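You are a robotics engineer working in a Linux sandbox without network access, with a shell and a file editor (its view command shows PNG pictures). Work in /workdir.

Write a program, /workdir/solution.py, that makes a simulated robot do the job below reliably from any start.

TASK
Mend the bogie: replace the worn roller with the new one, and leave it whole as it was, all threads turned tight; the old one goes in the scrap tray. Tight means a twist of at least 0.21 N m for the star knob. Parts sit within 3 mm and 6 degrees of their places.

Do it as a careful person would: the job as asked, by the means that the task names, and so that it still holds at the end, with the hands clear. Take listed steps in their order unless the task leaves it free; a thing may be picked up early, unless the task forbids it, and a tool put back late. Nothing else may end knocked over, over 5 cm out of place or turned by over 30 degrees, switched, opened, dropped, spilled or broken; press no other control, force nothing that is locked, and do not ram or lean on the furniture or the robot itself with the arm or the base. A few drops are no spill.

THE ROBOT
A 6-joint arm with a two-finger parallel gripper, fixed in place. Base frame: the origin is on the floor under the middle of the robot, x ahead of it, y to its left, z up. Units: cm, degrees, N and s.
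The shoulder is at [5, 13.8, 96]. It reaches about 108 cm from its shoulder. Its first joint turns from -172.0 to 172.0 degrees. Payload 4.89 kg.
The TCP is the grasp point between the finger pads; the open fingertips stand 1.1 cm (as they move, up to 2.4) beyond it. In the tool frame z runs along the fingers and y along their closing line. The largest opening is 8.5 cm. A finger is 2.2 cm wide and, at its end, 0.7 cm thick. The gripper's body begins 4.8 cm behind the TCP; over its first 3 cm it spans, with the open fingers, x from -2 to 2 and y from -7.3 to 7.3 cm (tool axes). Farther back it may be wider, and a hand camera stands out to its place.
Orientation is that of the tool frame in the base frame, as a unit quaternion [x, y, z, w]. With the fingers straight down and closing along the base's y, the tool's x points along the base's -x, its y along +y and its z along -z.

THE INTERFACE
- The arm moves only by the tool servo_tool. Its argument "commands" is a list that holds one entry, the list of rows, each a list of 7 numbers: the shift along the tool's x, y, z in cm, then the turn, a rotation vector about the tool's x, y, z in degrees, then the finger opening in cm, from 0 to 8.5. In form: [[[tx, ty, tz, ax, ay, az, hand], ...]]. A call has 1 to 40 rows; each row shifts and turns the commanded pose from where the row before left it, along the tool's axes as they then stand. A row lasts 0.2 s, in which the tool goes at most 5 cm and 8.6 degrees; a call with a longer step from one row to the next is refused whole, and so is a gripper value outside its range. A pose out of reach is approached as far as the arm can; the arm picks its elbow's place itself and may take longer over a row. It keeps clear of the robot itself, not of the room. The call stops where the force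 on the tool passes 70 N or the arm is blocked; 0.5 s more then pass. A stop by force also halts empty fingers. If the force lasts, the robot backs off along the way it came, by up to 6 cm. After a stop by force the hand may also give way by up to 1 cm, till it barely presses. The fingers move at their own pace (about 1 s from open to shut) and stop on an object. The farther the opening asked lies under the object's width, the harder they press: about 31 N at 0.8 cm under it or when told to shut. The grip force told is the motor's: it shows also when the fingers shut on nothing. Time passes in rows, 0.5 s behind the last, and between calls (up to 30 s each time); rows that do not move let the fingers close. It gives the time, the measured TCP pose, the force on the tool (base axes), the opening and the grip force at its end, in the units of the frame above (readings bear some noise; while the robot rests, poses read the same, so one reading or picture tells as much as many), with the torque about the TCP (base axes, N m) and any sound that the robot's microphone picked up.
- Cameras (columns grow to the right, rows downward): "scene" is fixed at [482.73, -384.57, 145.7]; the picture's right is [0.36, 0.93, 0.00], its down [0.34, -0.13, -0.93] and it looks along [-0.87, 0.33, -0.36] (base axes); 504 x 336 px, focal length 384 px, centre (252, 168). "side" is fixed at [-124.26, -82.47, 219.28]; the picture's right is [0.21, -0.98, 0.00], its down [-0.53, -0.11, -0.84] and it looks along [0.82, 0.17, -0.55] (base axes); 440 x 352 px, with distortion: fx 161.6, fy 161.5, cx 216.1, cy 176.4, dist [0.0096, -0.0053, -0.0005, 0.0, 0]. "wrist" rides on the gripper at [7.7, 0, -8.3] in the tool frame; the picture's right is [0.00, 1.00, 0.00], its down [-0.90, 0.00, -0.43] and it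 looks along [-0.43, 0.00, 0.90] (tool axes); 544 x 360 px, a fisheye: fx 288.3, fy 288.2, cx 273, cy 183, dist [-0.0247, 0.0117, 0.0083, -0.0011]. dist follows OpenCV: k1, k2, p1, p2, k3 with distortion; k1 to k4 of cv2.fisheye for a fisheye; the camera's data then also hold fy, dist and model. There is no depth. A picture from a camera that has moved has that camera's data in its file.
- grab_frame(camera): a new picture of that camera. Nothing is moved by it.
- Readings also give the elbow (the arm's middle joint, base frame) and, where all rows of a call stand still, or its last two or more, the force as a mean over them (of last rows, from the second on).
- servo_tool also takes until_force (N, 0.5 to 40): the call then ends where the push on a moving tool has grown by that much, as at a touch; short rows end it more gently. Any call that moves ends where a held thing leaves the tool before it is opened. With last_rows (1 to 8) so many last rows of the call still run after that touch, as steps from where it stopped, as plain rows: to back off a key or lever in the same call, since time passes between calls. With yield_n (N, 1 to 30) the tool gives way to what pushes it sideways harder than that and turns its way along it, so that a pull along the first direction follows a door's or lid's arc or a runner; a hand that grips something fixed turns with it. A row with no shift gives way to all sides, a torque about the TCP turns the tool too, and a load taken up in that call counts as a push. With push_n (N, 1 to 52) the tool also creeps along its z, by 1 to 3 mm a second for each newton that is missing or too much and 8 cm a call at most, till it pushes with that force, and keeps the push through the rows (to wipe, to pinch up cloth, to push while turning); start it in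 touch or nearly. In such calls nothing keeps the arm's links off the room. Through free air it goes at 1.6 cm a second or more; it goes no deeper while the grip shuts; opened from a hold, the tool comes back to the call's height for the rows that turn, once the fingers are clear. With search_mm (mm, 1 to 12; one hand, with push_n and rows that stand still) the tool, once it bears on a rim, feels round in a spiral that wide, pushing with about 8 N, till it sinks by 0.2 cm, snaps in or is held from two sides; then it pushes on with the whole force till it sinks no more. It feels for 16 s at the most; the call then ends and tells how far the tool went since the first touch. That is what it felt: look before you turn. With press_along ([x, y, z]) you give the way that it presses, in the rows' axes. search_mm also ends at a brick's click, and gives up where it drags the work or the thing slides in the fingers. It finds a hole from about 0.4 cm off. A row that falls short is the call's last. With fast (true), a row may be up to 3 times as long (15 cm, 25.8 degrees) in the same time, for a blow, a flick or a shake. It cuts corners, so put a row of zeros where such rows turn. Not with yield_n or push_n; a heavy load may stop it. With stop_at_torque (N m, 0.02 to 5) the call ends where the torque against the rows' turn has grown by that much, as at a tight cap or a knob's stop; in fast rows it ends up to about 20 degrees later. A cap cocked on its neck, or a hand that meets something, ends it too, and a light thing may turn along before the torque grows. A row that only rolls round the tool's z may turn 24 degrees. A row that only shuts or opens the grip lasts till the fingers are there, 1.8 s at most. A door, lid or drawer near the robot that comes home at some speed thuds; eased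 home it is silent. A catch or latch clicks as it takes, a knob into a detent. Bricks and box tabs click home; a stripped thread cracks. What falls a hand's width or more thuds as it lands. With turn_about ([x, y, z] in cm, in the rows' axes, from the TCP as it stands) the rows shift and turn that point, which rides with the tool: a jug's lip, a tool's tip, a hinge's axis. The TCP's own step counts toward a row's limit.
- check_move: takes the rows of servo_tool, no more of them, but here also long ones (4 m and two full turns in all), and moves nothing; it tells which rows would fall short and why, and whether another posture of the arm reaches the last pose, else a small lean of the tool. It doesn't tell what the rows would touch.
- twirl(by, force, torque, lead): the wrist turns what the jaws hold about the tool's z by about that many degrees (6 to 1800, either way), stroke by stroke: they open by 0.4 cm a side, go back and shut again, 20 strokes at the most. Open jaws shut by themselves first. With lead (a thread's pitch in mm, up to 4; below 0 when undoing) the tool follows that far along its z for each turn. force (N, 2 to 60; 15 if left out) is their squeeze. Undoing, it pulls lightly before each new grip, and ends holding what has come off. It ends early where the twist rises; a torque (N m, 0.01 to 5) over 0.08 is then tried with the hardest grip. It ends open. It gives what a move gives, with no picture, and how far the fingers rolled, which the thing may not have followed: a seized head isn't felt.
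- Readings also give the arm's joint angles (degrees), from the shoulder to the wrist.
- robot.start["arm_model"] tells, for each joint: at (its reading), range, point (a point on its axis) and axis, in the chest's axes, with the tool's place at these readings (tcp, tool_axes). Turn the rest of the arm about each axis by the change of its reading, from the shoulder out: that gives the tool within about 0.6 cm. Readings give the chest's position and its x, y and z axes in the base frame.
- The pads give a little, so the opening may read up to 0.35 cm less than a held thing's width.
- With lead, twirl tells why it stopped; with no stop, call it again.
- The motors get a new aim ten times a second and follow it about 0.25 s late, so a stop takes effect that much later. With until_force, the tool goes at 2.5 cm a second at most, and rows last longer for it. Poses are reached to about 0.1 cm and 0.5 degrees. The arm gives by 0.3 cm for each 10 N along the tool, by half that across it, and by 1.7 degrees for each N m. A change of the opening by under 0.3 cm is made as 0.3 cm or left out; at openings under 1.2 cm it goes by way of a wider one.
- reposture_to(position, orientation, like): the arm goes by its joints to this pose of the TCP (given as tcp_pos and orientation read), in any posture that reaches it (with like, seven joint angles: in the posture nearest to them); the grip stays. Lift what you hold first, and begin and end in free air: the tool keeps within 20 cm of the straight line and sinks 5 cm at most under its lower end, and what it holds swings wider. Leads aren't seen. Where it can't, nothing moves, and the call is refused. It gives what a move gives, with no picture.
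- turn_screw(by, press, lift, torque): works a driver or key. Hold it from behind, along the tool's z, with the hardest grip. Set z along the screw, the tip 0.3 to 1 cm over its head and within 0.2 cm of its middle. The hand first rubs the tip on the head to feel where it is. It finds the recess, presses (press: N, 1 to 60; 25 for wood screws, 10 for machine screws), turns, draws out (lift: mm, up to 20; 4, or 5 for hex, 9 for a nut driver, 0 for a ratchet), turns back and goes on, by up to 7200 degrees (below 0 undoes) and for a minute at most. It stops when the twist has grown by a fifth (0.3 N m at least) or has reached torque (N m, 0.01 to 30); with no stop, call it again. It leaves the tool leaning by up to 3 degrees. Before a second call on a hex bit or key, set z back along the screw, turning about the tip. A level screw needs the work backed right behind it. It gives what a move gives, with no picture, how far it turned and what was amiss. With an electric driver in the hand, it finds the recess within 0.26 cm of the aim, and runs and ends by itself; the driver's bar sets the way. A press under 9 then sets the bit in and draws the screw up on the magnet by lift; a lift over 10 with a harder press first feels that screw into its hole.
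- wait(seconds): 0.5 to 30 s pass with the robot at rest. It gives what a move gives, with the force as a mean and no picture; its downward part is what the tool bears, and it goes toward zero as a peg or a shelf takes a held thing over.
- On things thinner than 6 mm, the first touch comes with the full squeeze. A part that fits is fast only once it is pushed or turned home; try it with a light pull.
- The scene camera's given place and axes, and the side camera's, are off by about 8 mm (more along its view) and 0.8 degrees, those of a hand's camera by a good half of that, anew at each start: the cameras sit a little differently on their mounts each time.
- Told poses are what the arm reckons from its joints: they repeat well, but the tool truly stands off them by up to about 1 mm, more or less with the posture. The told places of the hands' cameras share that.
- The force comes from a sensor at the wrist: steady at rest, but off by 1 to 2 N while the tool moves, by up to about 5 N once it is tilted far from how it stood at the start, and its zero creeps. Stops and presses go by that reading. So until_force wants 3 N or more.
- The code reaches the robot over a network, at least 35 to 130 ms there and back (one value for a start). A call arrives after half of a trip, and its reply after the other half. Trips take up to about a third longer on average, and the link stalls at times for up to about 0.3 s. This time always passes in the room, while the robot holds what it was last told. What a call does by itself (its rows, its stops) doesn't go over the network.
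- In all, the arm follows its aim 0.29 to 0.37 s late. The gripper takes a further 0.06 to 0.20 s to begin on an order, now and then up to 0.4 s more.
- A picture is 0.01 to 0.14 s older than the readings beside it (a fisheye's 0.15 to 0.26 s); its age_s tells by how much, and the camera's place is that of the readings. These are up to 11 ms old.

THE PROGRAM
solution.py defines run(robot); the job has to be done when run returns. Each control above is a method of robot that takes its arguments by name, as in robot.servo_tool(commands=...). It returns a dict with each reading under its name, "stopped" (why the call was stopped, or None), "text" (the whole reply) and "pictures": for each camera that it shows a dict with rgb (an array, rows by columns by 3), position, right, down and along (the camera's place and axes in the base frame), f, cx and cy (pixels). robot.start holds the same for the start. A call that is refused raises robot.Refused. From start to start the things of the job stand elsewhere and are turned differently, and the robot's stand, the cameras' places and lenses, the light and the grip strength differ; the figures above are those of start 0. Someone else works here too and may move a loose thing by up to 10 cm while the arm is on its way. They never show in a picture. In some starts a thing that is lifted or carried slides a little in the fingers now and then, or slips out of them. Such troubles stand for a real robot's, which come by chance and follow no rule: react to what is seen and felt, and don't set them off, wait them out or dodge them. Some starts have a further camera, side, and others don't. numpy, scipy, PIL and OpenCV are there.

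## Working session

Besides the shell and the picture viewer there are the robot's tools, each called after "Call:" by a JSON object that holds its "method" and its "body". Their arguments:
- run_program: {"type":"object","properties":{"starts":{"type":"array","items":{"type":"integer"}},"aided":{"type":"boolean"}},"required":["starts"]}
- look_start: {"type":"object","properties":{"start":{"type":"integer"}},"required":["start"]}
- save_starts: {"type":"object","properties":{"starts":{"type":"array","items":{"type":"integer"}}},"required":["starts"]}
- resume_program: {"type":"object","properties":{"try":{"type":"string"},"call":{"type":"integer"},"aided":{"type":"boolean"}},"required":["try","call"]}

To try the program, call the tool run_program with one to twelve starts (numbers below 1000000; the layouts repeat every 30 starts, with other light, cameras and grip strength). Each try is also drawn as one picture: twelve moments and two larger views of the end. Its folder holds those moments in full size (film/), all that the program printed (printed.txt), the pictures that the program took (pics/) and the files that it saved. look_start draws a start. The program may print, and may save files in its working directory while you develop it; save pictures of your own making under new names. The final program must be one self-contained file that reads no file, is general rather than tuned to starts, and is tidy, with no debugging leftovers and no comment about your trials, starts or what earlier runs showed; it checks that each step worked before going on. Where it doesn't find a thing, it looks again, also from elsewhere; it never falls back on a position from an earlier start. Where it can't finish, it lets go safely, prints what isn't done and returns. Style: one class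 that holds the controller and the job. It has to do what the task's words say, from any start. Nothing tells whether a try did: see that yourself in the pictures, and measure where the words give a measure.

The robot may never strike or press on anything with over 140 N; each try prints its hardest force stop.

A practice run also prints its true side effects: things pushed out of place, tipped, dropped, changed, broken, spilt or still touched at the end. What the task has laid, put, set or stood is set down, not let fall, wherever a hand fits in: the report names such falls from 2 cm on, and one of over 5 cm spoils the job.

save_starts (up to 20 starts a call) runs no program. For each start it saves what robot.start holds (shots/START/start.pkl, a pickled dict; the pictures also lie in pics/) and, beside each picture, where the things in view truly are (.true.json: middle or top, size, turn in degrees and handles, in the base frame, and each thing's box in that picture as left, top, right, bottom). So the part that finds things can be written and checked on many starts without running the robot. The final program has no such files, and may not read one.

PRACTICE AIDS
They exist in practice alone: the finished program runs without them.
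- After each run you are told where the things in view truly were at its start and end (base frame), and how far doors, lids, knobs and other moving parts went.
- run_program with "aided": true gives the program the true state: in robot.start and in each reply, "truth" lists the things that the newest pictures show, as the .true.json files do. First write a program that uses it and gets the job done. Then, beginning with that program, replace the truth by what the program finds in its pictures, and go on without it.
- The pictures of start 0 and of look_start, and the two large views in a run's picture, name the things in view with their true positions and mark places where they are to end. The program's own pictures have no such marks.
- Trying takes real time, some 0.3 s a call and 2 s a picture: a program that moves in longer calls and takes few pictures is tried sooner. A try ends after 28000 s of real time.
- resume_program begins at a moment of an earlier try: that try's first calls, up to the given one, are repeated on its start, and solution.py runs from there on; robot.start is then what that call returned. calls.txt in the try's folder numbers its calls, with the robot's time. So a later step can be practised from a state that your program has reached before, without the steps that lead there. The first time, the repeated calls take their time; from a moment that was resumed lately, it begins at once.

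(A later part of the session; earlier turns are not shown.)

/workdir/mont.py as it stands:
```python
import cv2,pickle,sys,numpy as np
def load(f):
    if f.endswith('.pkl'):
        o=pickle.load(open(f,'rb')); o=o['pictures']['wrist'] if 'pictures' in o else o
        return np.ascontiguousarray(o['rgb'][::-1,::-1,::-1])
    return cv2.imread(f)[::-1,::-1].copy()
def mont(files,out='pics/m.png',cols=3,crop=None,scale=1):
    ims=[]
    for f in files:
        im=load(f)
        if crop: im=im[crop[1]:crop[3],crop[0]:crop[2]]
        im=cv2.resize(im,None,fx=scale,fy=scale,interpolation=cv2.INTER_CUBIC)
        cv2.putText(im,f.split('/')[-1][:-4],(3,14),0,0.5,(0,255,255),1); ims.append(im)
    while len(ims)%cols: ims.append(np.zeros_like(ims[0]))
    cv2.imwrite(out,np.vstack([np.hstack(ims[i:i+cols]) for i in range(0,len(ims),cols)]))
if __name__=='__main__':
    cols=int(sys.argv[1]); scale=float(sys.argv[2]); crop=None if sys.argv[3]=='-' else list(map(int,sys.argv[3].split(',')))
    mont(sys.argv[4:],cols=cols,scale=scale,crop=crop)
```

Call:
{"method": "run_program", "body": {"starts": [13,14,15,16,17,18,19,20,21,22,23,24], "aided": true}}

```text
start 13: the program ran to its end; ended at 19 s after 17 calls; force stops 0; side effects: none; picture: runs/009_start13/film.png
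truly, at the start (base frame, cm): bogie base middle [27.5, 73.1, 78.1], turned -11.0 degrees; bronze spacer middle [23.0, 74.0, 79.8], turned -11.0 degrees; roller middle [23.0, 74.0, 77.8], turned -11.0 degrees; bronze spacer middle [32.0, 72.3, 79.8], turned -11.0 degrees; roller middle [1.1, 58.4, 75.5], turned -6.0 degrees; bridge plate middle [27.5, 73.1, 80.9], turned -11.0 degrees; star knob middle [23.0, 74.0, 82.1], turned -11.0 degrees; star knob middle [32.0, 72.3, 82.1], turned -11.0 degrees; worn roller middle [32.0, 72.3, 77.8], turned -11.0 degrees; scrap top [55.0, 67.2, 74.4], turned 3.0 degrees
truly, at the end (base frame, cm): bogie base middle [27.5, 73.1, 78.1], turned -11.0 degrees; bronze spacer middle [23.0, 74.0, 75.7], turned -11.0 degrees; roller middle [23.0, 74.0, 77.8], turned -11.0 degrees; bronze spacer middle [32.0, 72.3, 75.7], turned -11.0 degrees; roller middle [1.1, 58.4, 75.5], turned -6.0 degrees; worn roller middle [32.0, 72.3, 77.8], turned -11.0 degrees; leaflet middle [20.3, 95.7, 87.3], turned 12.0 degrees
start 1798189242.2764285
c | t 8.3 p [27.56, 73.24, 98.04] tilt [0.01 0.11] yaw 168.98 F [-0.6, 0.1, -0.2] T [-0.02, -0.1, -0.01] gap 8.53 gf 0.0 
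c | t 10.5 p [27.32, 72.12, 89.98] tilt [-0.02 -0.16] yaw 78.97 F [-0.2, 0.4, 1.4] T [-0.07, -0.03, 0.0] gap 8.53 gf 0.1 
c | t 12.6 p [26.53, 73.26, 89.98] tilt [0.36 0.2 ] yaw -10.91 F [0.1, 1.3, 1.1] T [-0.18, 0.01, -0.01] gap 8.53 gf 0.0 
c | t 14.7 p [27.48, 73.1, 98.07] tilt [-0.16  0.01] yaw -99.24 F [0.3, 0.3, 0.7] T [-0.05, 0.06, -0.02] gap 8.53 gf 0.2 
end 1798189288.7018437 46.425416231155396

start 14: the program ran to its end; ended at 19 s after 17 calls; force stops 0; side effects: none; picture: runs/009_start14/film.png
truly, at the start (base frame, cm): bogie base middle [37.3, 48.4, 78.1], turned 16.0 degrees; roller middle [32.9, 47.2, 77.8], turned 16.0 degrees; roller middle [43.8, 72.5, 75.5], turned -47.0 degrees; bridge plate middle [37.3, 48.4, 80.9], turned 16.0 degrees; star knob middle [32.9, 47.2, 82.1], turned 16.0 degrees; star knob middle [41.8, 49.6, 82.1], turned 16.0 degrees; worn roller middle [41.8, 49.6, 77.8], turned 16.0 degrees; scrap top [70.0, 57.2, 74.4], turned 3.0 degrees
truly, at the end (base frame, cm): bogie base middle [37.3, 48.4, 78.1], turned 16.0 degrees; bronze spacer middle [41.8, 49.6, 79.8], turned 16.0 degrees; roller middle [43.8, 72.5, 75.5], turned -47.0 degrees; bridge plate middle [37.3, 48.4, 80.9], turned 16.0 degrees; star knob middle [41.8, 49.6, 82.1], turned 16.0 degrees; worn roller middle [41.8, 49.6, 77.8], turned 16.0 degrees; scrap top [70.0, 57.2, 74.4], turned 3.0 degrees; leaflet middle [44.5, 92.4, 87.3], turned 0.0 degrees; scrap tray middle [70.0, 57.2, 75.6], turned 3.0 degrees
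start 1798189242.8593009
c | t 8.5 p [37.33, 48.42, 98.08] tilt [ 0.16 -0.32] yaw 196.10 F [0.3, 0.4, 0.2] T [-0.06, 0.03, 0.01] gap 8.53 gf 0.1 
c | t 10.6 p [37.54, 47.42, 89.94] tilt [0. 0.] yaw 106.10 F [0.1, 0.1, 0.3] T [-0.01, 0.01, 0.02] gap 8.53 gf 0.1 
c | t 12.8 p [36.35, 48.14, 90.0] tilt [-0.31  0.54] yaw 15.87 F [0.2, 0.0, -0.1] T [0.02, 0.0, 0.0] gap 8.53 gf 0.1 
c | t 14.9 p [37.24, 48.44, 98.02] tilt [ 0.43 -0.18] yaw -73.99 F [0.3, 0.2, 0.1] T [-0.03, 0.02, -0.01] gap 8.53 gf 0.0 
end 1798189291.908365 49.04906463623047

start 15: the program ran to its end; ended at 18 s after 17 calls; force stops 0; side effects: none; picture: runs/009_start15/film.png
truly, at the start (base frame, cm): bogie base middle [37.8, 70.2, 78.1], turned 60.0 degrees; roller middle [35.5, 66.2, 77.8], turned 60.0 degrees; roller middle [15.6, 52.9, 75.5], turned 41.0 degrees; bridge plate middle [37.8, 70.2, 80.9], turned 60.0 degrees; star knob middle [35.5, 66.2, 82.1], turned 60.0 degrees; star knob middle [40.1, 74.2, 82.1], turned 60.0 degrees; worn roller middle [40.1, 74.2, 77.8], turned 60.0 degrees; scrap top [70.0, 72.2, 74.4], turned 3.0 degrees
truly, at the end (base frame, cm): bogie base middle [37.8, 70.2, 78.1], turned 60.0 degrees; bronze spacer middle [35.5, 66.2, 75.7], turned 60.0 degrees; roller middle [35.5, 66.2, 77.8], turned 60.0 degrees; roller middle [15.6, 52.9, 75.5], turned 41.0 degrees; bridge plate middle [37.8, 70.2, 80.9], turned 60.0 degrees; worn roller middle [40.1, 74.2, 77.8], turned 60.0 degrees; scrap top [70.0, 72.2, 74.4], turned 3.0 degrees
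start 1798189191.2717795
c | t 7.9 p [37.96, 70.04, 97.9] tilt [-0.11  0.03] yaw 149.73 F [-0.3, 0.1, 0.7] T [0.0, -0.05, -0.01] gap 8.52 gf 0.0 
c | t 10.1 p [37.24, 69.39, 90.0] tilt [ 0.27 -0.24] yaw 59.90 F [-0.3, 0.4, 0.4] T [-0.04, -0.05, 0.0] gap 8.52 gf 0.1 
c | t 12.3 p [36.96, 70.72, 90.06] tilt [-0.44  0.12] yaw -30.13 F [-0.1, 0.0, -0.1] T [0.0, -0.03, 0.0] gap 8.52 gf 0.1 
c | t 14.3 p [37.76, 70.11, 97.95] tilt [ 0.14 -0.18] yaw -107.09 F [-0.3, -0.1, 0.4] T [0.01, -0.04, -0.01] gap 8.52 gf 0.0 
end 1798189249.1600537 57.88827466964722

start 16: the program ran to its end; ended at 18 s after 17 calls; force stops 0; side effects: none; picture: runs/009_start16/film.png
truly, at the start (base frame, cm): bogie base middle [48.8, 69.2, 78.1], turned 28.0 degrees; roller middle [44.8, 67.1, 77.8], turned 28.0 degrees; roller middle [39.4, 55.8, 75.5], turned 60.0 degrees; bridge plate middle [48.8, 69.2, 80.9], turned 28.0 degrees; star knob middle [44.8, 67.1, 82.1], turned 28.0 degrees; star knob middle [52.9, 71.4, 82.1], turned 28.0 degrees; worn roller middle [52.9, 71.4, 77.8], turned 28.0 degrees; scrap top [70.0, 62.2, 74.4], turned 3.0 degrees
truly, at the end (base frame, cm): bogie base middle [48.8, 69.2, 78.1], turned 28.0 degrees; roller middle [44.8, 67.1, 77.8], turned 28.0 degrees; roller middle [39.4, 55.8, 75.5], turned 60.0 degrees; bridge plate middle [48.8, 69.2, 80.9], turned 28.0 degrees; star knob middle [44.8, 67.1, 82.1], turned 28.0 degrees; worn roller middle [52.9, 71.4, 77.8], turned 28.0 degrees; scrap tray middle [70.0, 62.2, 75.6], turned 3.0 degrees; leaflet middle [47.1, 96.4, 87.3], turned 1.0 degrees
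start 1798189233.5652528
c | t 8.1 p [48.77, 69.15, 97.86] tilt [ 0.05 -0.22] yaw 205.29 F [-0.1, -0.4, 0.8] T [0.06, -0.03, -0.01] gap 8.53 gf 0.1 
c | t 10.2 p [49.33, 68.31, 90.08] tilt [-0.22 -0.14] yaw 117.90 F [-0.5, 0.0, 0.2] T [0.0, -0.08, 0.01] gap 8.53 gf 0.1 
c | t 12.4 p [47.86, 68.77, 90.01] tilt [0.19 0.17] yaw 28.24 F [-0.3, -0.3, 0.1] T [0.04, -0.05, -0.01] gap 8.53 gf 0.1 
c | t 14.5 p [48.9, 69.14, 97.98] tilt [0.06 0.1 ] yaw -62.01 F [0.1, 0.3, 0.0] T [-0.05, 0.01, 0.0] gap 8.53 gf 0.1 
end 1798189280.7053134 47.14006161689758

start 17: the program ran to its end; ended at 20 s after 17 calls; force stops 0; side effects: none; picture: runs/009_start17/film.png
truly, at the start (base frame, cm): bogie base middle [27.8, 64.8, 78.1], turned -46.0 degrees; roller middle [24.6, 68.1, 77.8], turned -46.0 degrees; roller middle [5.1, 68.9, 75.5], turned -28.0 degrees; bridge plate middle [27.8, 64.8, 80.9], turned -46.0 degrees; star knob middle [24.6, 68.1, 82.1], turned -46.0 degrees; star knob middle [31.0, 61.5, 82.1], turned -46.0 degrees; worn roller middle [31.0, 61.5, 77.8], turned -46.0 degrees; scrap top [55.0, 67.2, 74.4], turned 3.0 degrees; leaflet middle [13.5, 94.2, 87.3], turned 6.0 degrees
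truly, at the end (base frame, cm): bogie base middle [27.8, 64.8, 78.1], turned -46.0 degrees; roller middle [24.6, 68.1, 77.8], turned -46.0 degrees; bronze spacer middle [31.0, 61.5, 75.7], turned -46.0 degrees; bronze spacer middle [31.0, 61.5, 79.8], turned -46.0 degrees; roller middle [5.1, 68.9, 75.5], turned -28.0 degrees; bridge plate middle [27.8, 64.8, 80.9], turned -46.0 degrees; star knob middle [24.6, 68.1, 82.1], turned -46.0 degrees; star knob middle [31.0, 61.5, 82.1], turned -46.0 degrees; worn roller middle [31.0, 61.5, 77.8], turned -46.0 degrees; scrap top [55.0, 67.2, 74.4], turned 3.0 degrees; leaflet middle [13.5, 94.2, 87.3], turned 6.0 degrees; oil can middle [-25.0, 99.7, 83.3], turned 15.0 degrees
start 1798189143.5096154
c | t 8.9 p [27.7, 64.81, 98.06] tilt [0.18 0.18] yaw 218.65 F [0.4, 0.2, 0.3] T [0.0, 0.05, -0.02] gap 8.52 gf 0.1 
c | t 11.2 p [28.49, 64.03, 90.03] tilt [-0.09 -0.21] yaw 134.10 F [0.0, -0.1, 0.4] T [0.01, 0.01, 0.0] gap 8.52 gf 0.0 
c | t 13.5 p [27.05, 64.18, 89.99] tilt [-0.09  0.21] yaw 43.79 F [0.4, 0.3, -0.1] T [-0.03, 0.04, 0.0] gap 8.52 gf 0.0 
c | t 15.8 p [27.84, 64.75, 98.03] tilt [-0.21  0.09] yaw -46.01 F [-0.1, -0.1, -0.4] T [0.03, -0.03, -0.01] gap 8.52 gf 0.1 
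end 1798189201.5513477 58.04173302650452

start 18: the program ran to its end; ended at 19 s after 17 calls; force stops 0; side effects: none; picture: runs/009_start18/film.png
truly, at the start (base frame, cm): bogie base middle [26.2, 44.4, 78.1], turned -22.0 degrees; roller middle [22.0, 46.1, 77.8], turned -22.0 degrees; roller middle [7.8, 60.3, 75.5], turned 44.0 degrees; bridge plate middle [26.2, 44.4, 80.9], turned -22.0 degrees; star knob middle [22.0, 46.1, 82.1], turned -22.0 degrees; star knob middle [30.5, 42.7, 82.1], turned -22.0 degrees; worn roller middle [30.5, 42.7, 77.8], turned -22.0 degrees; scrap top [60.0, 57.2, 74.4], turned 3.0 degrees; scrap tray middle [60.0, 57.2, 75.6], turned 3.0 degrees; leaflet middle [34.3, 84.1, 87.3], turned -15.0 degrees
truly, at the end (base frame, cm): bogie base middle [26.2, 44.4, 78.1], turned -22.0 degrees; bronze spacer middle [22.0, 46.1, 79.8], turned -22.0 degrees; roller middle [22.0, 46.1, 77.8], turned -22.0 degrees; roller middle [7.8, 60.3, 75.5], turned 44.0 degrees; bridge plate middle [26.2, 44.4, 80.9], turned -22.0 degrees; star knob middle [22.0, 46.1, 82.1], turned -22.0 degrees; star knob middle [30.5, 42.7, 82.1], turned -22.0 degrees; worn roller middle [30.5, 42.7, 77.8], turned -22.0 degrees; scrap top [60.0, 57.2, 74.4], turned 3.0 degrees; leaflet middle [34.3, 84.1, 87.3], turned -15.0 degrees; oil can middle [-20.0, 89.7, 83.3], turned 15.0 degrees
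start 1798189143.5994244
c | t 8.1 p [26.17, 44.47, 98.01] tilt [0. 0.] yaw 157.85 F [0.2, -0.6, -0.9] T [0.07, 0.01, 0.01] gap 8.52 gf 0.1 
c | t 10.3 p [25.87, 43.53, 90.02] tilt [0.03 0.16] yaw 68.24 F [-0.3, 0.1, 0.1] T [-0.02, -0.05, 0.02] gap 8.52 gf 0.0 
c | t 12.6 p [25.27, 44.76, 90.03] tilt [-0.04 -0.23] yaw -21.79 F [-0.1, -0.1, -0.7] T [0.02, -0.03, 0.01] gap 8.52 gf 0.1 
c | t 14.8 p [26.16, 44.34, 97.98] tilt [0.14 0.39] yaw -107.66 F [0.7, -0.1, -0.4] T [0.0, 0.08, -0.02] gap 8.52 gf 0.1 
end 1798189202.846002 59.24657869338989

start 19: the program ran to its end; ended at 23 s after 17 calls; force stops 0; side effects: none; picture: runs/009_start19/film.png
truly, at the start (base frame, cm): bogie base middle [49.2, 48.1, 78.1], turned 7.0 degrees; bronze spacer middle [44.6, 47.5, 79.8], turned 7.0 degrees; roller middle [44.6, 47.5, 77.8], turned 7.0 degrees; bronze spacer middle [53.8, 48.6, 79.8], turned 7.0 degrees; bridge plate middle [49.2, 48.1, 80.9], turned 7.0 degrees; star knob middle [44.6, 47.5, 82.1], turned 7.0 degrees; star knob middle [53.8, 48.6, 82.1], turned 7.0 degrees; worn roller middle [53.8, 48.6, 77.8], turned 7.0 degrees; scrap top [70.0, 57.2, 74.4], turned 3.0 degrees
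truly, at the end (base frame, cm): bogie base middle [49.2, 48.1, 78.1], turned 7.0 degrees; bronze spacer middle [44.6, 47.5, 75.7], turned 7.0 degrees; bronze spacer middle [44.6, 47.5, 79.8], turned 7.0 degrees; roller middle [44.6, 47.5, 77.8], turned 7.0 degrees; bronze spacer middle [53.8, 48.6, 75.7], turned 7.0 degrees; bronze spacer middle [53.8, 48.6, 79.8], turned 7.0 degrees; roller middle [9.2, 68.0, 75.5], turned -114.0 degrees; bridge plate middle [49.2, 48.1, 80.9], turned 7.0 degrees; star knob middle [44.6, 47.5, 82.1], turned 7.0 degrees; star knob middle [53.8, 48.6, 82.1], turned 7.0 degrees; worn roller middle [53.8, 48.6, 77.8], turned 7.0 degrees; scrap top [70.0, 57.2, 74.4], turned 3.0 degrees; oil can middle [-10.0, 89.7, 83.3], turned 15.0 degrees; leaflet middle [52.0, 82.1, 87.3], turned 2.0 degrees
start 1798189235.8181834
c | t 9.5 p [49.27, 48.02, 98.06] tilt [-0.01  0.23] yaw 186.77 F [-0.6, -0.6, 0.3] T [0.07, -0.09, 0.01] gap 8.51 gf 0.1 
c | t 11.8 p [49.36, 47.07, 90.03] tilt [ 0.09 -0.08] yaw 97.22 F [0.0, -0.4, -0.1] T [0.05, -0.01, 0.01] gap 8.51 gf 0.0 
c | t 14.2 p [48.21, 48.0, 89.96] tilt [ 0.13 -0.22] yaw 6.77 F [0.6, -0.3, 0.1] T [0.06, 0.08, 0.0] gap 8.51 gf 0.0 
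c | t 16.6 p [49.2, 48.07, 98.07] tilt [-0.09  0.08] yaw -82.87 F [-0.3, -0.3, -0.5] T [0.04, -0.05, -0.02] gap 8.51 gf 0.0 
end 1798189288.529202 52.71101999282837

start 20: the program ran to its end; ended at 19 s after 17 calls; force stops 0; side effects: none; picture: runs/009_start20/film.png
truly, at the start (base frame, cm): bogie base middle [47.0, 55.0, 78.1], turned 51.0 degrees; roller middle [44.1, 51.4, 77.8], turned 51.0 degrees; roller middle [20.5, 60.8, 75.5], turned -38.0 degrees; bridge plate middle [47.0, 55.0, 80.9], turned 51.0 degrees; star knob middle [44.1, 51.4, 82.1], turned 51.0 degrees; star knob middle [49.9, 58.6, 82.1], turned 51.0 degrees; worn roller middle [49.9, 58.6, 77.8], turned 51.0 degrees
truly, at the end (base frame, cm): bogie base middle [47.0, 55.0, 78.1], turned 51.0 degrees; bronze spacer middle [44.1, 51.4, 75.7], turned 51.0 degrees; bronze spacer middle [44.1, 51.4, 79.8], turned 51.0 degrees; roller middle [44.1, 51.4, 77.8], turned 51.0 degrees; roller middle [20.5, 60.8, 75.5], turned -38.0 degrees; bridge plate middle [47.0, 55.0, 80.9], turned 51.0 degrees; star knob middle [44.1, 51.4, 82.1], turned 51.0 degrees; star knob middle [49.9, 58.6, 82.1], turned 51.0 degrees; leaflet middle [42.7, 91.8, 87.3], turned 14.0 degrees; oil can middle [-5.0, 94.7, 83.3], turned 15.0 degrees
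start 1798189190.6795382
c | t 7.8 p [46.98, 55.04, 98.02] tilt [0.18 0.18] yaw 141.21 F [-0.3, -0.2, 0.0] T [0.03, -0.07, 0.04] gap 8.53 gf 0.1 
c | t 10.1 p [46.34, 54.17, 90.02] tilt [-0.16 -0.2 ] yaw 50.82 F [0.1, -0.1, 0.1] T [-0.02, 0.0, 0.03] gap 8.53 gf 0.1 
c | t 12.4 p [46.19, 55.63, 89.95] tilt [-0.32  0.11] yaw -38.68 F [0.0, -0.3, -0.2] T [0.03, -0.02, 0.02] gap 8.53 gf 0.0 
c | t 14.7 p [46.99, 55.06, 98.02] tilt [0.45 0.13] yaw -120.00 F [-0.1, -0.1, -0.4] T [0.01, -0.05, 0.01] gap 8.53 gf 0.0 
end 1798189248.641681 57.962143421173096

start 21: the program ran to its end; ended at 18 s after 17 calls; force stops 0; side effects: none; picture: runs/009_start21/film.png
truly, at the start (base frame, cm): bogie base middle [47.1, 62.6, 78.1], turned 18.0 degrees; roller middle [42.7, 61.2, 77.8], turned 18.0 degrees; roller middle [19.4, 53.5, 75.5], turned -72.0 degrees; bridge plate middle [47.1, 62.6, 80.9], turned 18.0 degrees; star knob middle [42.7, 61.2, 82.1], turned 18.0 degrees; star knob middle [51.4, 64.0, 82.1], turned 18.0 degrees; worn roller middle [51.4, 64.0, 77.8], turned 18.0 degrees; scrap top [70.0, 62.2, 74.4], turned 3.0 degrees
truly, at the end (base frame, cm): bogie base middle [47.1, 62.6, 78.1], turned 18.0 degrees; bronze spacer middle [42.7, 61.2, 75.7], turned 18.0 degrees; bronze spacer middle [42.7, 61.2, 79.8], turned 18.0 degrees; roller middle [42.7, 61.2, 77.8], turned 18.0 degrees; roller middle [19.4, 53.5, 75.5], turned -72.0 degrees; bridge plate middle [47.1, 62.6, 80.9], turned 18.0 degrees; star knob middle [42.7, 61.2, 82.1], turned 18.0 degrees; leaflet middle [33.4, 86.1, 87.3], turned -5.0 degrees
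start 1798189184.3948739
c | t 8.2 p [46.98, 62.58, 98.07] tilt [-0.04  0.23] yaw 198.19 F [0.4, -1.0, 0.4] T [0.14, 0.04, 0.01] gap 8.51 gf 0.0 
c | t 10.4 p [47.43, 61.66, 90.04] tilt [-0.2  -0.28] yaw 108.39 F [0.0, 0.0, 0.4] T [-0.01, 0.0, 0.01] gap 8.51 gf 0.0 
c | t 12.6 p [46.19, 62.32, 89.99] tilt [0.08 0.24] yaw 17.83 F [0.2, -0.8, -0.1] T [0.12, 0.03, 0.0] gap 8.51 gf 0.0 
c | t 14.8 p [47.04, 62.63, 98.01] tilt [0. 0.] yaw -72.43 F [0.4, -0.3, -0.7] T [0.04, 0.05, 0.0] gap 8.51 gf 0.1 
end 1798189241.522839 57.127965450286865

start 22: the program ran to its end; ended at 19 s after 17 calls; force stops 0; side effects: none; picture: runs/009_start22/film.png
truly, at the start (base frame, cm): bogie base middle [43.3, 73.8, 78.1], turned -39.0 degrees; roller middle [39.7, 76.7, 77.8], turned -39.0 degrees; roller middle [46.9, 48.0, 75.5], turned -82.0 degrees; bridge plate middle [43.3, 73.8, 80.9], turned -39.0 degrees; star knob middle [39.7, 76.7, 82.1], turned -39.0 degrees; star knob middle [46.9, 70.8, 82.1], turned -39.0 degrees; worn roller middle [46.9, 70.8, 77.8], turned -39.0 degrees; scrap top [70.0, 67.2, 74.4], turned 3.0 degrees
truly, at the end (base frame, cm): bogie base middle [43.3, 73.8, 78.1], turned -39.0 degrees; bronze spacer middle [39.7, 76.7, 75.7], turned -39.0 degrees; bronze spacer middle [39.7, 76.7, 79.8], turned -39.0 degrees; roller middle [39.7, 76.7, 77.8], turned -39.0 degrees; roller middle [46.9, 48.0, 75.5], turned -82.0 degrees; bridge plate middle [43.3, 73.8, 80.9], turned -39.0 degrees; star knob middle [39.7, 76.7, 82.1], turned -39.0 degrees; star knob middle [46.9, 70.8, 82.1], turned -39.0 degrees; worn roller middle [46.9, 70.8, 77.8], turned -39.0 degrees; scrap top [70.0, 67.2, 74.4], turned 3.0 degrees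; scrap tray middle [70.0, 67.2, 75.6], turned 3.0 degrees
start 1798189142.70209
c | t 8.2 p [43.32, 73.82, 97.93] tilt [0.22 0.29] yaw 141.10 F [0.4, -0.1, -0.1] T [0.02, 0.04, 0.0] gap 8.51 gf 0.2 
c | t 10.4 p [42.7, 72.92, 89.96] tilt [-0.21 -0.35] yaw 50.82 F [0.2, -0.2, 0.4] T [0.03, 0.03, 0.02] gap 8.51 gf 0.1 
c | t 12.7 p [42.46, 74.48, 90.03] tilt [0.15 0.07] yaw -38.90 F [0.4, -0.3, -0.1] T [0.05, 0.03, 0.01] gap 8.51 gf 0.1 
c | t 14.7 p [43.32, 73.76, 98.03] tilt [ 0.32 -0.06] yaw -109.79 F [0.2, 0.0, -0.3] T [0.0, 0.03, -0.02] gap 8.51 gf 0.0 
end 1798189197.2245312 54.52244186401367

start 23: the program ran to its end; ended at 20 s after 17 calls; force stops 0; side effects: none; picture: runs/009_start23/film.png
truly, at the start (base frame, cm): bogie base middle [26.0, 42.1, 78.1], turned 27.0 degrees; roller middle [21.9, 40.0, 77.8], turned 27.0 degrees; roller middle [7.2, 71.1, 75.5], turned -128.0 degrees; bridge plate middle [26.0, 42.1, 80.9], turned 27.0 degrees; star knob middle [21.9, 40.0, 82.1], turned 27.0 degrees; star knob middle [30.1, 44.2, 82.1], turned 27.0 degrees; worn roller middle [30.1, 44.2, 77.8], turned 27.0 degrees; scrap top [53.1, 54.9, 74.4], turned -65.0 degrees; scrap tray middle [53.1, 54.9, 75.6], turned -65.0 degrees
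truly, at the end (base frame, cm): bogie base middle [26.0, 42.1, 78.1], turned 27.0 degrees; bronze spacer middle [30.1, 44.2, 75.7], turned 27.0 degrees; roller middle [7.2, 71.1, 75.5], turned -128.0 degrees; worn roller middle [30.1, 44.2, 77.8], turned 27.0 degrees; scrap top [53.1, 54.9, 74.4], turned -65.0 degrees; oil can middle [-10.0, 89.7, 83.3], turned 15.0 degrees; leaflet middle [49.7, 83.9, 87.3], turned 14.0 degrees
start 1798189138.3988142
c | t 8.1 p [26.07, 42.07, 98.04] tilt [ 0.44 -0.36] yaw 207.18 F [-0.6, 0.6, 0.3] T [-0.09, -0.09, 0.0] gap 8.53 gf 0.1 
c | t 10.3 p [26.42, 41.29, 90.01] tilt [-0.51  0.04] yaw 116.97 F [-0.7, 0.6, 0.2] T [-0.08, -0.11, 0.01] gap 8.53 gf 0.0 
c | t 12.4 p [25.14, 41.57, 90.04] tilt [0.22 0.05] yaw 27.29 F [0.1, 0.3, 0.1] T [-0.04, 0.0, -0.02] gap 8.53 gf 0.0 
c | t 14.6 p [26.0, 42.17, 97.99] tilt [0. 0.] yaw -63.09 F [-0.3, -0.1, -0.3] T [0.01, -0.07, -0.01] gap 8.53 gf 0.0 
end 1798189193.3521812 54.953367710113525

start 24: the program ran to its end; ended at 18 s after 17 calls; force stops 0; side effects: none; picture: runs/009_start24/film.png
truly, at the start (base frame, cm): bogie base middle [25.0, 64.7, 78.1], turned -8.0 degrees; roller middle [20.5, 65.4, 77.8], turned -8.0 degrees; roller middle [12.3, 50.8, 75.5], turned -175.0 degrees; bridge plate middle [25.0, 64.7, 80.9], turned -8.0 degrees; star knob middle [20.5, 65.4, 82.1], turned -8.0 degrees; star knob middle [29.6, 64.1, 82.1], turned -8.0 degrees; worn roller middle [29.6, 64.1, 77.8], turned -8.0 degrees; scrap top [60.0, 62.2, 74.4], turned 3.0 degrees
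truly, at the end (base frame, cm): bogie base middle [25.0, 64.7, 78.1], turned -8.0 degrees; bronze spacer middle [20.5, 65.4, 79.8], turned -8.0 degrees; roller middle [20.5, 65.4, 77.8], turned -8.0 degrees; bronze spacer middle [29.6, 64.1, 75.7], turned -8.0 degrees; bronze spacer middle [29.6, 64.1, 79.8], turned -8.0 degrees; roller middle [12.3, 50.8, 75.5], turned -175.0 degrees; bridge plate middle [25.0, 64.7, 80.9], turned -8.0 degrees; star knob middle [20.5, 65.4, 82.1], turned -8.0 degrees; worn roller middle [29.6, 64.1, 77.8], turned -8.0 degrees; scrap top [60.0, 62.2, 74.4], turned 3.0 degrees; leaflet middle [24.4, 90.9, 87.3], turned -3.0 degrees
start 1798189188.1634974
c | t 7.6 p [25.0, 64.73, 98.0] tilt [0. 0.] yaw 171.86 F [0.3, -0.4, -0.2] T [0.06, 0.04, 0.0] gap 8.51 gf 0.0 
c | t 9.7 p [24.78, 63.74, 90.01] tilt [-0.24  0.1 ] yaw 82.13 F [0.3, 0.2, 0.0] T [-0.02, 0.05, 0.01] gap 8.51 gf 0.1 
c | t 11.8 p [24.0, 64.85, 90.04] tilt [0.24 0.21] yaw -8.02 F [0.2, -0.4, -0.2] T [0.07, 0.04, 0.02] gap 8.51 gf 0.0 
c | t 14.0 p [25.04, 64.71, 97.99] tilt [-0.25 -0.06] yaw -98.03 F [0.4, 0.2, -0.7] T [-0.01, 0.07, 0.0] gap 8.51 gf 0.0 
end 1798189244.5387492 56.37525248527527
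```

Call:
{"method": "run_program", "body": {"starts": [25,26,27,28,29,34,57,53], "aided": true}}

```text
start 25: the program ran to its end; ended at 20 s after 17 calls; force stops 0; side effects: none; picture: runs/010_start25/film.png
truly, at the start (base frame, cm): bogie base middle [49.9, 62.1, 78.1], turned -33.0 degrees; bronze spacer middle [46.1, 64.7, 79.8], turned -33.0 degrees; roller middle [46.1, 64.7, 77.8], turned -33.0 degrees; bronze spacer middle [53.8, 59.6, 79.8], turned -33.0 degrees; roller middle [31.8, 62.3, 75.5], turned -73.0 degrees; bridge plate middle [49.9, 62.1, 80.9], turned -33.0 degrees; star knob middle [46.1, 64.7, 82.1], turned -33.0 degrees; star knob middle [53.8, 59.6, 82.1], turned -33.0 degrees; worn roller middle [53.8, 59.6, 77.8], turned -33.0 degrees; scrap top [75.0, 57.2, 74.4], turned 3.0 degrees
truly, at the end (base frame, cm): bogie base middle [49.9, 62.1, 78.1], turned -33.0 degrees; bronze spacer middle [46.1, 64.7, 79.8], turned -33.0 degrees; roller middle [46.1, 64.7, 77.8], turned -33.0 degrees; roller middle [31.8, 62.3, 75.5], turned -73.0 degrees; bridge plate middle [49.9, 62.1, 80.9], turned -33.0 degrees; star knob middle [46.1, 64.7, 82.1], turned -33.0 degrees; worn roller middle [53.8, 59.6, 77.8], turned -33.0 degrees; scrap top [75.0, 57.2, 74.4], turned 3.0 degrees; leaflet middle [50.4, 88.7, 87.3], turned -9.0 degrees; oil can middle [-5.0, 89.7, 83.3], turned 15.0 degrees; scrap tray middle [75.0, 57.2, 75.6], turned 3.0 degrees
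start 1798189343.3209088
c | t 8.9 p [49.91, 62.11, 97.94] tilt [-0.01  0.36] yaw 147.23 F [-0.3, 0.3, -0.5] T [-0.05, -0.04, -0.01] gap 8.53 gf 0.1 
c | t 11.2 p [49.32, 61.23, 89.98] tilt [ 0.01 -0.26] yaw 56.72 F [0.2, 0.3, 0.3] T [-0.04, 0.03, 0.01] gap 8.53 gf 0.2 
c | t 13.5 p [49.08, 62.65, 90.01] tilt [-0.08  0.14] yaw -32.99 F [-0.4, 0.2, -0.1] T [-0.02, -0.05, 0.01] gap 8.53 gf 0.2 
c | t 15.8 p [49.91, 62.08, 97.96] tilt [ 0.06 -0.1 ] yaw -118.25 F [0.0, 0.0, -1.1] T [0.01, 0.01, -0.02] gap 8.53 gf 0.2 
end 1798189399.0589712 55.738062620162964

start 26: the program ran to its end; ended at 18 s after 17 calls; force stops 0; side effects: none; picture: runs/010_start26/film.png
truly, at the start (base frame, cm): bogie base middle [19.4, 53.0, 78.1], turned -21.0 degrees; roller middle [15.1, 54.6, 77.8], turned -21.0 degrees; roller middle [16.3, 74.8, 75.5], turned -142.0 degrees; bridge plate middle [19.4, 53.0, 80.9], turned -21.0 degrees; star knob middle [15.1, 54.6, 82.1], turned -21.0 degrees; star knob middle [23.7, 51.3, 82.1], turned -21.0 degrees; worn roller middle [23.7, 51.3, 77.8], turned -21.0 degrees; scrap top [33.3, 76.8, 74.4], turned 177.0 degrees
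truly, at the end (base frame, cm): bogie base middle [19.4, 53.0, 78.1], turned -21.0 degrees; bronze spacer middle [15.1, 54.6, 79.8], turned -21.0 degrees; roller middle [15.1, 54.6, 77.8], turned -21.0 degrees; bronze spacer middle [23.7, 51.3, 79.8], turned -21.0 degrees; roller middle [16.3, 74.8, 75.5], turned -142.0 degrees; bridge plate middle [19.4, 53.0, 80.9], turned -21.0 degrees; star knob middle [15.1, 54.6, 82.1], turned -21.0 degrees; worn roller middle [23.7, 51.3, 77.8], turned -21.0 degrees; scrap top [33.3, 76.8, 74.4], turned 177.0 degrees; scrap tray middle [33.3, 76.8, 75.6], turned 177.0 degrees; leaflet middle [21.4, 103.9, 87.3], turned -7.0 degrees
start 1798189390.7586985
c | t 8.1 p [19.37, 52.93, 97.92] tilt [ 0.07 -0.25] yaw 159.02 F [0.7, -0.7, -0.4] T [0.09, 0.1, -0.01] gap 8.52 gf 0.1 
c | t 10.2 p [19.04, 52.13, 90.02] tilt [0. 0.] yaw 69.32 F [0.4, -0.7, 0.3] T [0.1, 0.05, 0.01] gap 8.52 gf 0.1 
c | t 12.4 p [18.56, 53.35, 90.02] tilt [0.15 0.2 ] yaw -21.32 F [0.3, -1.0, 0.0] T [0.14, 0.06, -0.01] gap 8.52 gf 0.0 
c | t 14.4 p [19.39, 52.99, 98.0] tilt [0. 0.] yaw -97.13 F [0.3, -0.2, -0.3] T [0.03, 0.06, -0.01] gap 8.52 gf 0.0 
end 1798189440.3876464 49.6289484500885

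start 27: the program ran to its end; ended at 18 s after 17 calls; force stops 0; side effects: none; picture: runs/010_start27/film.png
truly, at the start (base frame, cm): bogie base middle [42.6, 36.3, 78.1], turned 46.0 degrees; roller middle [39.4, 33.0, 77.8], turned 46.0 degrees; roller middle [21.4, 44.4, 75.5], turned -101.0 degrees; bridge plate middle [42.6, 36.3, 80.9], turned 46.0 degrees; star knob middle [45.8, 39.6, 82.1], turned 46.0 degrees; worn roller middle [45.8, 39.6, 77.8], turned 46.0 degrees; scrap top [70.0, 57.2, 74.4], turned 3.0 degrees; leaflet middle [40.2, 82.0, 87.3], turned -3.0 degrees
truly, at the end (base frame, cm): bogie base middle [42.6, 36.3, 78.1], turned 46.0 degrees; bronze spacer middle [39.4, 33.0, 79.8], turned 46.0 degrees; roller middle [39.4, 33.0, 77.8], turned 46.0 degrees; bronze spacer middle [45.8, 39.6, 75.7], turned 46.0 degrees; roller middle [21.4, 44.4, 75.5], turned -101.0 degrees; bridge plate middle [42.6, 36.3, 80.9], turned 46.0 degrees; star knob middle [39.4, 33.0, 82.1], turned 46.0 degrees; worn roller middle [45.8, 39.6, 77.8], turned 46.0 degrees; leaflet middle [40.2, 82.0, 87.3], turned -3.0 degrees
start 1798189395.2357948
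c | t 7.5 p [42.67, 36.24, 98.11] tilt [-0.19 -0.17] yaw 136.06 F [0.1, 0.3, 0.6] T [-0.05, 0.03, 0.01] gap 8.53 gf 0.0 
c | t 9.7 p [41.92, 35.61, 89.98] tilt [0. 0.] yaw 46.05 F [-0.7, 0.2, 1.1] T [-0.05, -0.07, -0.01] gap 8.53 gf 0.1 
c | t 11.9 p [41.86, 36.98, 89.98] tilt [0.19 0.17] yaw -44.05 F [-0.4, 0.3, 0.4] T [-0.06, -0.08, 0.0] gap 8.53 gf 0.0 
c | t 14.0 p [42.59, 36.32, 98.0] tilt [ 0.05 -0.1 ] yaw -128.20 F [-0.2, 0.1, 0.0] T [-0.03, -0.03, -0.03] gap 8.53 gf 0.2 
end 1798189446.375845 51.14005088806152

start 28: the program ran to its end; ended at 20 s after 17 calls; force stops 0; side effects: none; picture: runs/010_start28/film.png
truly, at the start (base frame, cm): bogie base middle [38.3, 58.4, 78.1], turned 34.0 degrees; roller middle [34.4, 55.8, 77.8], turned 34.0 degrees; roller middle [9.0, 70.1, 75.5], turned 157.0 degrees; bridge plate middle [38.3, 58.4, 80.9], turned 34.0 degrees; star knob middle [34.4, 55.8, 82.1], turned 34.0 degrees; star knob middle [42.1, 60.9, 82.1], turned 34.0 degrees; worn roller middle [42.1, 60.9, 77.8], turned 34.0 degrees
truly, at the end (base frame, cm): bogie base middle [38.3, 58.4, 78.1], turned 34.0 degrees; bronze spacer middle [34.4, 55.8, 75.7], turned 34.0 degrees; bronze spacer middle [34.4, 55.8, 79.8], turned 34.0 degrees; roller middle [34.4, 55.8, 77.8], turned 34.0 degrees; bronze spacer middle [42.1, 60.9, 75.7], turned 34.0 degrees; bronze spacer middle [42.1, 60.9, 79.8], turned 34.0 degrees; roller middle [9.0, 70.1, 75.5], turned 157.0 degrees; bridge plate middle [38.3, 58.4, 80.9], turned 34.0 degrees; star knob middle [34.4, 55.8, 82.1], turned 34.0 degrees; star knob middle [42.1, 60.9, 82.1], turned 34.0 degrees; worn roller middle [42.1, 60.9, 77.8], turned 34.0 degrees; oil can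 middle [-15.0, 89.7, 83.3], turned 15.0 degrees; leaflet middle [40.7, 85.5, 87.3], turned 11.0 degrees
start 1798189396.174806
c | t 8.1 p [38.29, 58.5, 97.98] tilt [-0.06  0.22] yaw 208.13 F [-1.0, 0.8, 0.8] T [-0.11, -0.15, -0.04] gap 8.53 gf 0.0 
c | t 10.2 p [38.83, 57.58, 90.01] tilt [-0.15 -0.05] yaw 123.95 F [-0.7, 0.1, 1.0] T [-0.04, -0.11, -0.02] gap 8.53 gf 0.0 
c | t 12.4 p [37.49, 57.82, 90.03] tilt [ 0.03 -0.11] yaw 33.83 F [0.6, 1.1, 0.9] T [-0.14, 0.08, -0.02] gap 8.53 gf 0.0 
c | t 14.6 p [38.31, 58.32, 97.96] tilt [ 0.2  -0.11] yaw -55.95 F [-0.4, 0.9, 1.0] T [-0.13, -0.04, -0.04] gap 8.53 gf 0.1 
end 1798189448.0596528 51.884846925735474

start 29: the program ran to its end; ended at 19 s after 17 calls; force stops 0; side effects: none; picture: runs/010_start29/film.png
truly, at the start (base frame, cm): bogie base middle [23.6, 64.5, 78.1], turned -54.0 degrees; roller middle [20.9, 68.2, 77.8], turned -54.0 degrees; roller middle [46.8, 59.8, 75.5], turned 43.0 degrees; bridge plate middle [23.6, 64.5, 80.9], turned -54.0 degrees; star knob middle [20.9, 68.2, 82.1], turned -54.0 degrees; star knob middle [26.3, 60.8, 82.1], turned -54.0 degrees; worn roller middle [26.3, 60.8, 77.8], turned -54.0 degrees; scrap top [65.0, 62.2, 74.4], turned 3.0 degrees
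truly, at the end (base frame, cm): bogie base middle [23.6, 64.5, 78.1], turned -54.0 degrees; bronze spacer middle [20.9, 68.2, 75.7], turned -54.0 degrees; roller middle [20.9, 68.2, 77.8], turned -54.0 degrees; roller middle [46.8, 59.8, 75.5], turned 43.0 degrees; bridge plate middle [23.6, 64.5, 80.9], turned -54.0 degrees; star knob middle [26.3, 60.8, 82.1], turned -54.0 degrees; worn roller middle [26.3, 60.8, 77.8], turned -54.0 degrees; scrap top [65.0, 62.2, 74.4], turned 3.0 degrees; scrap tray middle [65.0, 62.2, 75.6], turned 3.0 degrees; leaflet middle [33.6, 89.5, 87.3], turned 6.0 degrees
start 1798189341.7616677
c | t 8.5 p [23.59, 64.5, 97.84] tilt [-0.33 -0.11] yaw 215.89 F [-0.2, 0.0, 0.6] T [0.0, -0.04, 0.0] gap 8.52 gf 0.1 
c | t 10.8 p [24.19, 63.7, 89.98] tilt [ 0.1  -0.05] yaw 126.25 F [0.0, 0.6, 0.3] T [-0.08, 0.0, 0.0] gap 8.52 gf 0.2 
c | t 13.0 p [22.77, 63.88, 89.99] tilt [ 0.18 -0.18] yaw 35.64 F [0.1, 0.4, 0.1] T [-0.06, 0.01, -0.02] gap 8.52 gf 0.0 
c | t 15.3 p [23.64, 64.49, 97.99] tilt [-0.05 -0.1 ] yaw -53.75 F [-0.2, 0.2, -0.1] T [-0.02, -0.03, -0.01] gap 8.52 gf 0.1 
end 1798189395.483211 53.72154355049133

start 34: the program ran to its end; ended at 20 s after 17 calls; force stops 0; side effects: none; picture: runs/010_start34/film.png
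truly, at the start (base frame, cm): bogie base middle [33.6, 44.1, 78.1], turned -29.0 degrees; roller middle [29.6, 46.3, 77.8], turned -29.0 degrees; roller middle [19.5, 60.5, 75.5], turned -134.0 degrees; bridge plate middle [33.6, 44.1, 80.9], turned -29.0 degrees; star knob middle [29.6, 46.3, 82.1], turned -29.0 degrees; star knob middle [37.6, 41.8, 82.1], turned -29.0 degrees; worn roller middle [37.6, 41.8, 77.8], turned -29.0 degrees; scrap top [60.0, 57.2, 74.4], turned 3.0 degrees
truly, at the end (base frame, cm): bogie base middle [33.6, 44.1, 78.1], turned -29.0 degrees; bronze spacer middle [29.6, 46.3, 79.8], turned -29.0 degrees; roller middle [29.6, 46.3, 77.8], turned -29.0 degrees; roller middle [19.5, 60.5, 75.5], turned -134.0 degrees; bridge plate middle [33.6, 44.1, 80.9], turned -29.0 degrees; star knob middle [29.6, 46.3, 82.1], turned -29.0 degrees; star knob middle [37.6, 41.8, 82.1], turned -29.0 degrees; worn roller middle [37.6, 41.8, 77.8], turned -29.0 degrees; leaflet middle [26.5, 86.4, 87.3], turned 8.0 degrees; scrap tray middle [60.0, 57.2, 75.6], turned 3.0 degrees
start 1798189346.9305959
c | t 8.3 p [33.68, 44.06, 98.0] tilt [-0.03 -0.11] yaw 150.93 F [0.0, 0.5, -0.3] T [-0.07, -0.03, 0.01] gap 8.52 gf 0.1 
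c | t 10.6 p [33.07, 43.26, 90.0] tilt [ 0.12 -0.2 ] yaw 60.93 F [0.5, -0.1, 0.2] T [0.02, 0.06, 0.01] gap 8.52 gf 0.1 
c | t 12.9 p [32.77, 44.59, 90.05] tilt [-0.08  0.14] yaw -28.96 F [-0.3, -0.3, -0.1] T [0.04, -0.05, 0.01] gap 8.52 gf 0.0 
c | t 15.1 p [33.61, 44.09, 97.98] tilt [0.04 0.16] yaw -115.16 F [0.0, -0.3, 0.0] T [0.04, -0.02, 0.02] gap 8.52 gf 0.1 
end 1798189403.4767656 56.546170234680176

start 57: the program ran to its end; ended at 19 s after 17 calls; force stops 0; side effects: none; picture: runs/010_start57/film.png
truly, at the start (base frame, cm): bogie base middle [42.6, 36.3, 78.1], turned 46.0 degrees; roller middle [39.4, 33.0, 77.8], turned 46.0 degrees; roller middle [21.4, 44.4, 75.5], turned -101.0 degrees; bridge plate middle [42.6, 36.3, 80.9], turned 46.0 degrees; star knob middle [39.4, 33.0, 82.1], turned 46.0 degrees; star knob middle [45.8, 39.6, 82.1], turned 46.0 degrees; worn roller middle [45.8, 39.6, 77.8], turned 46.0 degrees; scrap top [70.0, 57.2, 74.4], turned 3.0 degrees
truly, at the end (base frame, cm): bogie base middle [42.6, 36.3, 78.1], turned 46.0 degrees; bronze spacer middle [39.4, 33.0, 79.8], turned 46.0 degrees; roller middle [39.4, 33.0, 77.8], turned 46.0 degrees; bronze spacer middle [45.8, 39.6, 75.7], turned 46.0 degrees; roller middle [21.4, 44.4, 75.5], turned -101.0 degrees; bridge plate middle [42.6, 36.3, 80.9], turned 46.0 degrees; star knob middle [39.4, 33.0, 82.1], turned 46.0 degrees; worn roller middle [45.8, 39.6, 77.8], turned 46.0 degrees; scrap top [70.0, 57.2, 74.4], turned 3.0 degrees; leaflet middle [40.2, 82.0, 87.3], turned -3.0 degrees
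start 1798189393.3144598
c | t 8.2 p [42.65, 36.33, 97.98] tilt [-0.15 -0.06] yaw 135.84 F [-0.5, 0.1, 0.4] T [-0.03, -0.07, 0.0] gap 8.51 gf 0.0 
c | t 10.3 p [41.88, 35.62, 90.01] tilt [-0.05  0.11] yaw 46.41 F [0.0, 0.3, 0.2] T [-0.05, 0.0, -0.01] gap 8.51 gf 0.1 
c | t 12.5 p [41.95, 36.95, 90.01] tilt [ 0.06 -0.15] yaw -44.20 F [-0.1, -0.4, 0.1] T [0.04, -0.03, -0.01] gap 8.51 gf 0.0 
c | t 14.7 p [42.54, 36.29, 97.96] tilt [0.1  0.05] yaw -128.20 F [-0.7, 0.5, -0.2] T [-0.07, -0.09, -0.03] gap 8.51 gf 0.0 
end 1798189441.912726 48.59826636314392

start 53: the program ran to its end; ended at 18 s after 17 calls; force stops 0; side effects: none; picture: runs/010_start53/film.png
truly, at the start (base frame, cm): bogie base middle [26.0, 42.1, 78.1], turned 27.0 degrees; roller middle [21.9, 40.0, 77.8], turned 27.0 degrees; roller middle [7.2, 71.1, 75.5], turned -128.0 degrees; bridge plate middle [26.0, 42.1, 80.9], turned 27.0 degrees; star knob middle [21.9, 40.0, 82.1], turned 27.0 degrees; star knob middle [30.1, 44.2, 82.1], turned 27.0 degrees; worn roller middle [30.1, 44.2, 77.8], turned 27.0 degrees; scrap top [53.1, 54.9, 74.4], turned -65.0 degrees
truly, at the end (base frame, cm): bogie base middle [26.0, 42.1, 78.1], turned 27.0 degrees; bronze spacer middle [21.9, 40.0, 75.7], turned 27.0 degrees; bronze spacer middle [30.1, 44.2, 75.7], turned 27.0 degrees; roller middle [7.2, 71.1, 75.5], turned -128.0 degrees; worn roller middle [30.1, 44.2, 77.8], turned 27.0 degrees; scrap top [53.1, 54.9, 74.4], turned -65.0 degrees; oil can middle [-10.0, 89.7, 83.3], turned 15.0 degrees; leaflet middle [49.7, 83.9, 87.3], turned 14.0 degrees
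start 1798189348.07928
c | t 7.9 p [25.95, 41.99, 98.02] tilt [-0.03  0.11] yaw 207.29 F [-0.1, 0.6, 0.4] T [-0.07, -0.03, 0.03] gap 8.51 gf 0.1 
c | t 10.1 p [26.43, 41.13, 90.06] tilt [-0.12 -0.2 ] yaw 116.91 F [0.1, 0.2, 0.3] T [-0.04, -0.01, 0.01] gap 8.51 gf 0.1 
c | t 12.3 p [25.19, 41.68, 89.98] tilt [-0.14  0.08] yaw 27.29 F [0.2, 0.1, 0.4] T [0.0, 0.0, 0.03] gap 8.51 gf 0.0 
c | t 14.4 p [25.95, 42.15, 98.02] tilt [0. 0.] yaw -63.34 F [-0.3, 0.5, 0.0] T [-0.05, -0.05, 0.01] gap 8.51 gf 0.2 
end 1798189403.9031913 55.823912143707275
```

```bash
cd /workdir; mkdir -p data; for d in runs/008_* runs/009_* runs/010_*; do ln -sfn ../$d data/${d##*start}; done; python3 - <<'E'
import mont,cv2,numpy as np,os
S=sorted(map(int,os.listdir('data')))
ims=[]
for s in S:
    im=cv2.resize(mont.load(f'data/{s}/o52.pkl'),None,fx=0.6,fy=0.6,interpolation=cv2.INTER_AREA); cv2.putText(im,str(s),(3,200),0,0.6,(0,255,255),2); ims.append(im)
ims+=[ims[0]*0]*3
cv2.imwrite('pics/m.png',np.vstack([np.hstack(ims[i:i+5]) for i in range(0,35,5)]))
ims=[]
for s in S:
    im=mont.load(f'data/{s}/c1.pkl')[70:260,122:422].copy(); cv2.putText(im,str(s),(3,180),0,0.6,(0,255,255),2); ims.append(im)
ims+=[ims[0]*0]*3
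cv2.imwrite('pics/m2.png',np.vstack([np.hstack(ims[i:i+5]) for i in range(0,35,5)]))
E
```

```text
(no output)
```

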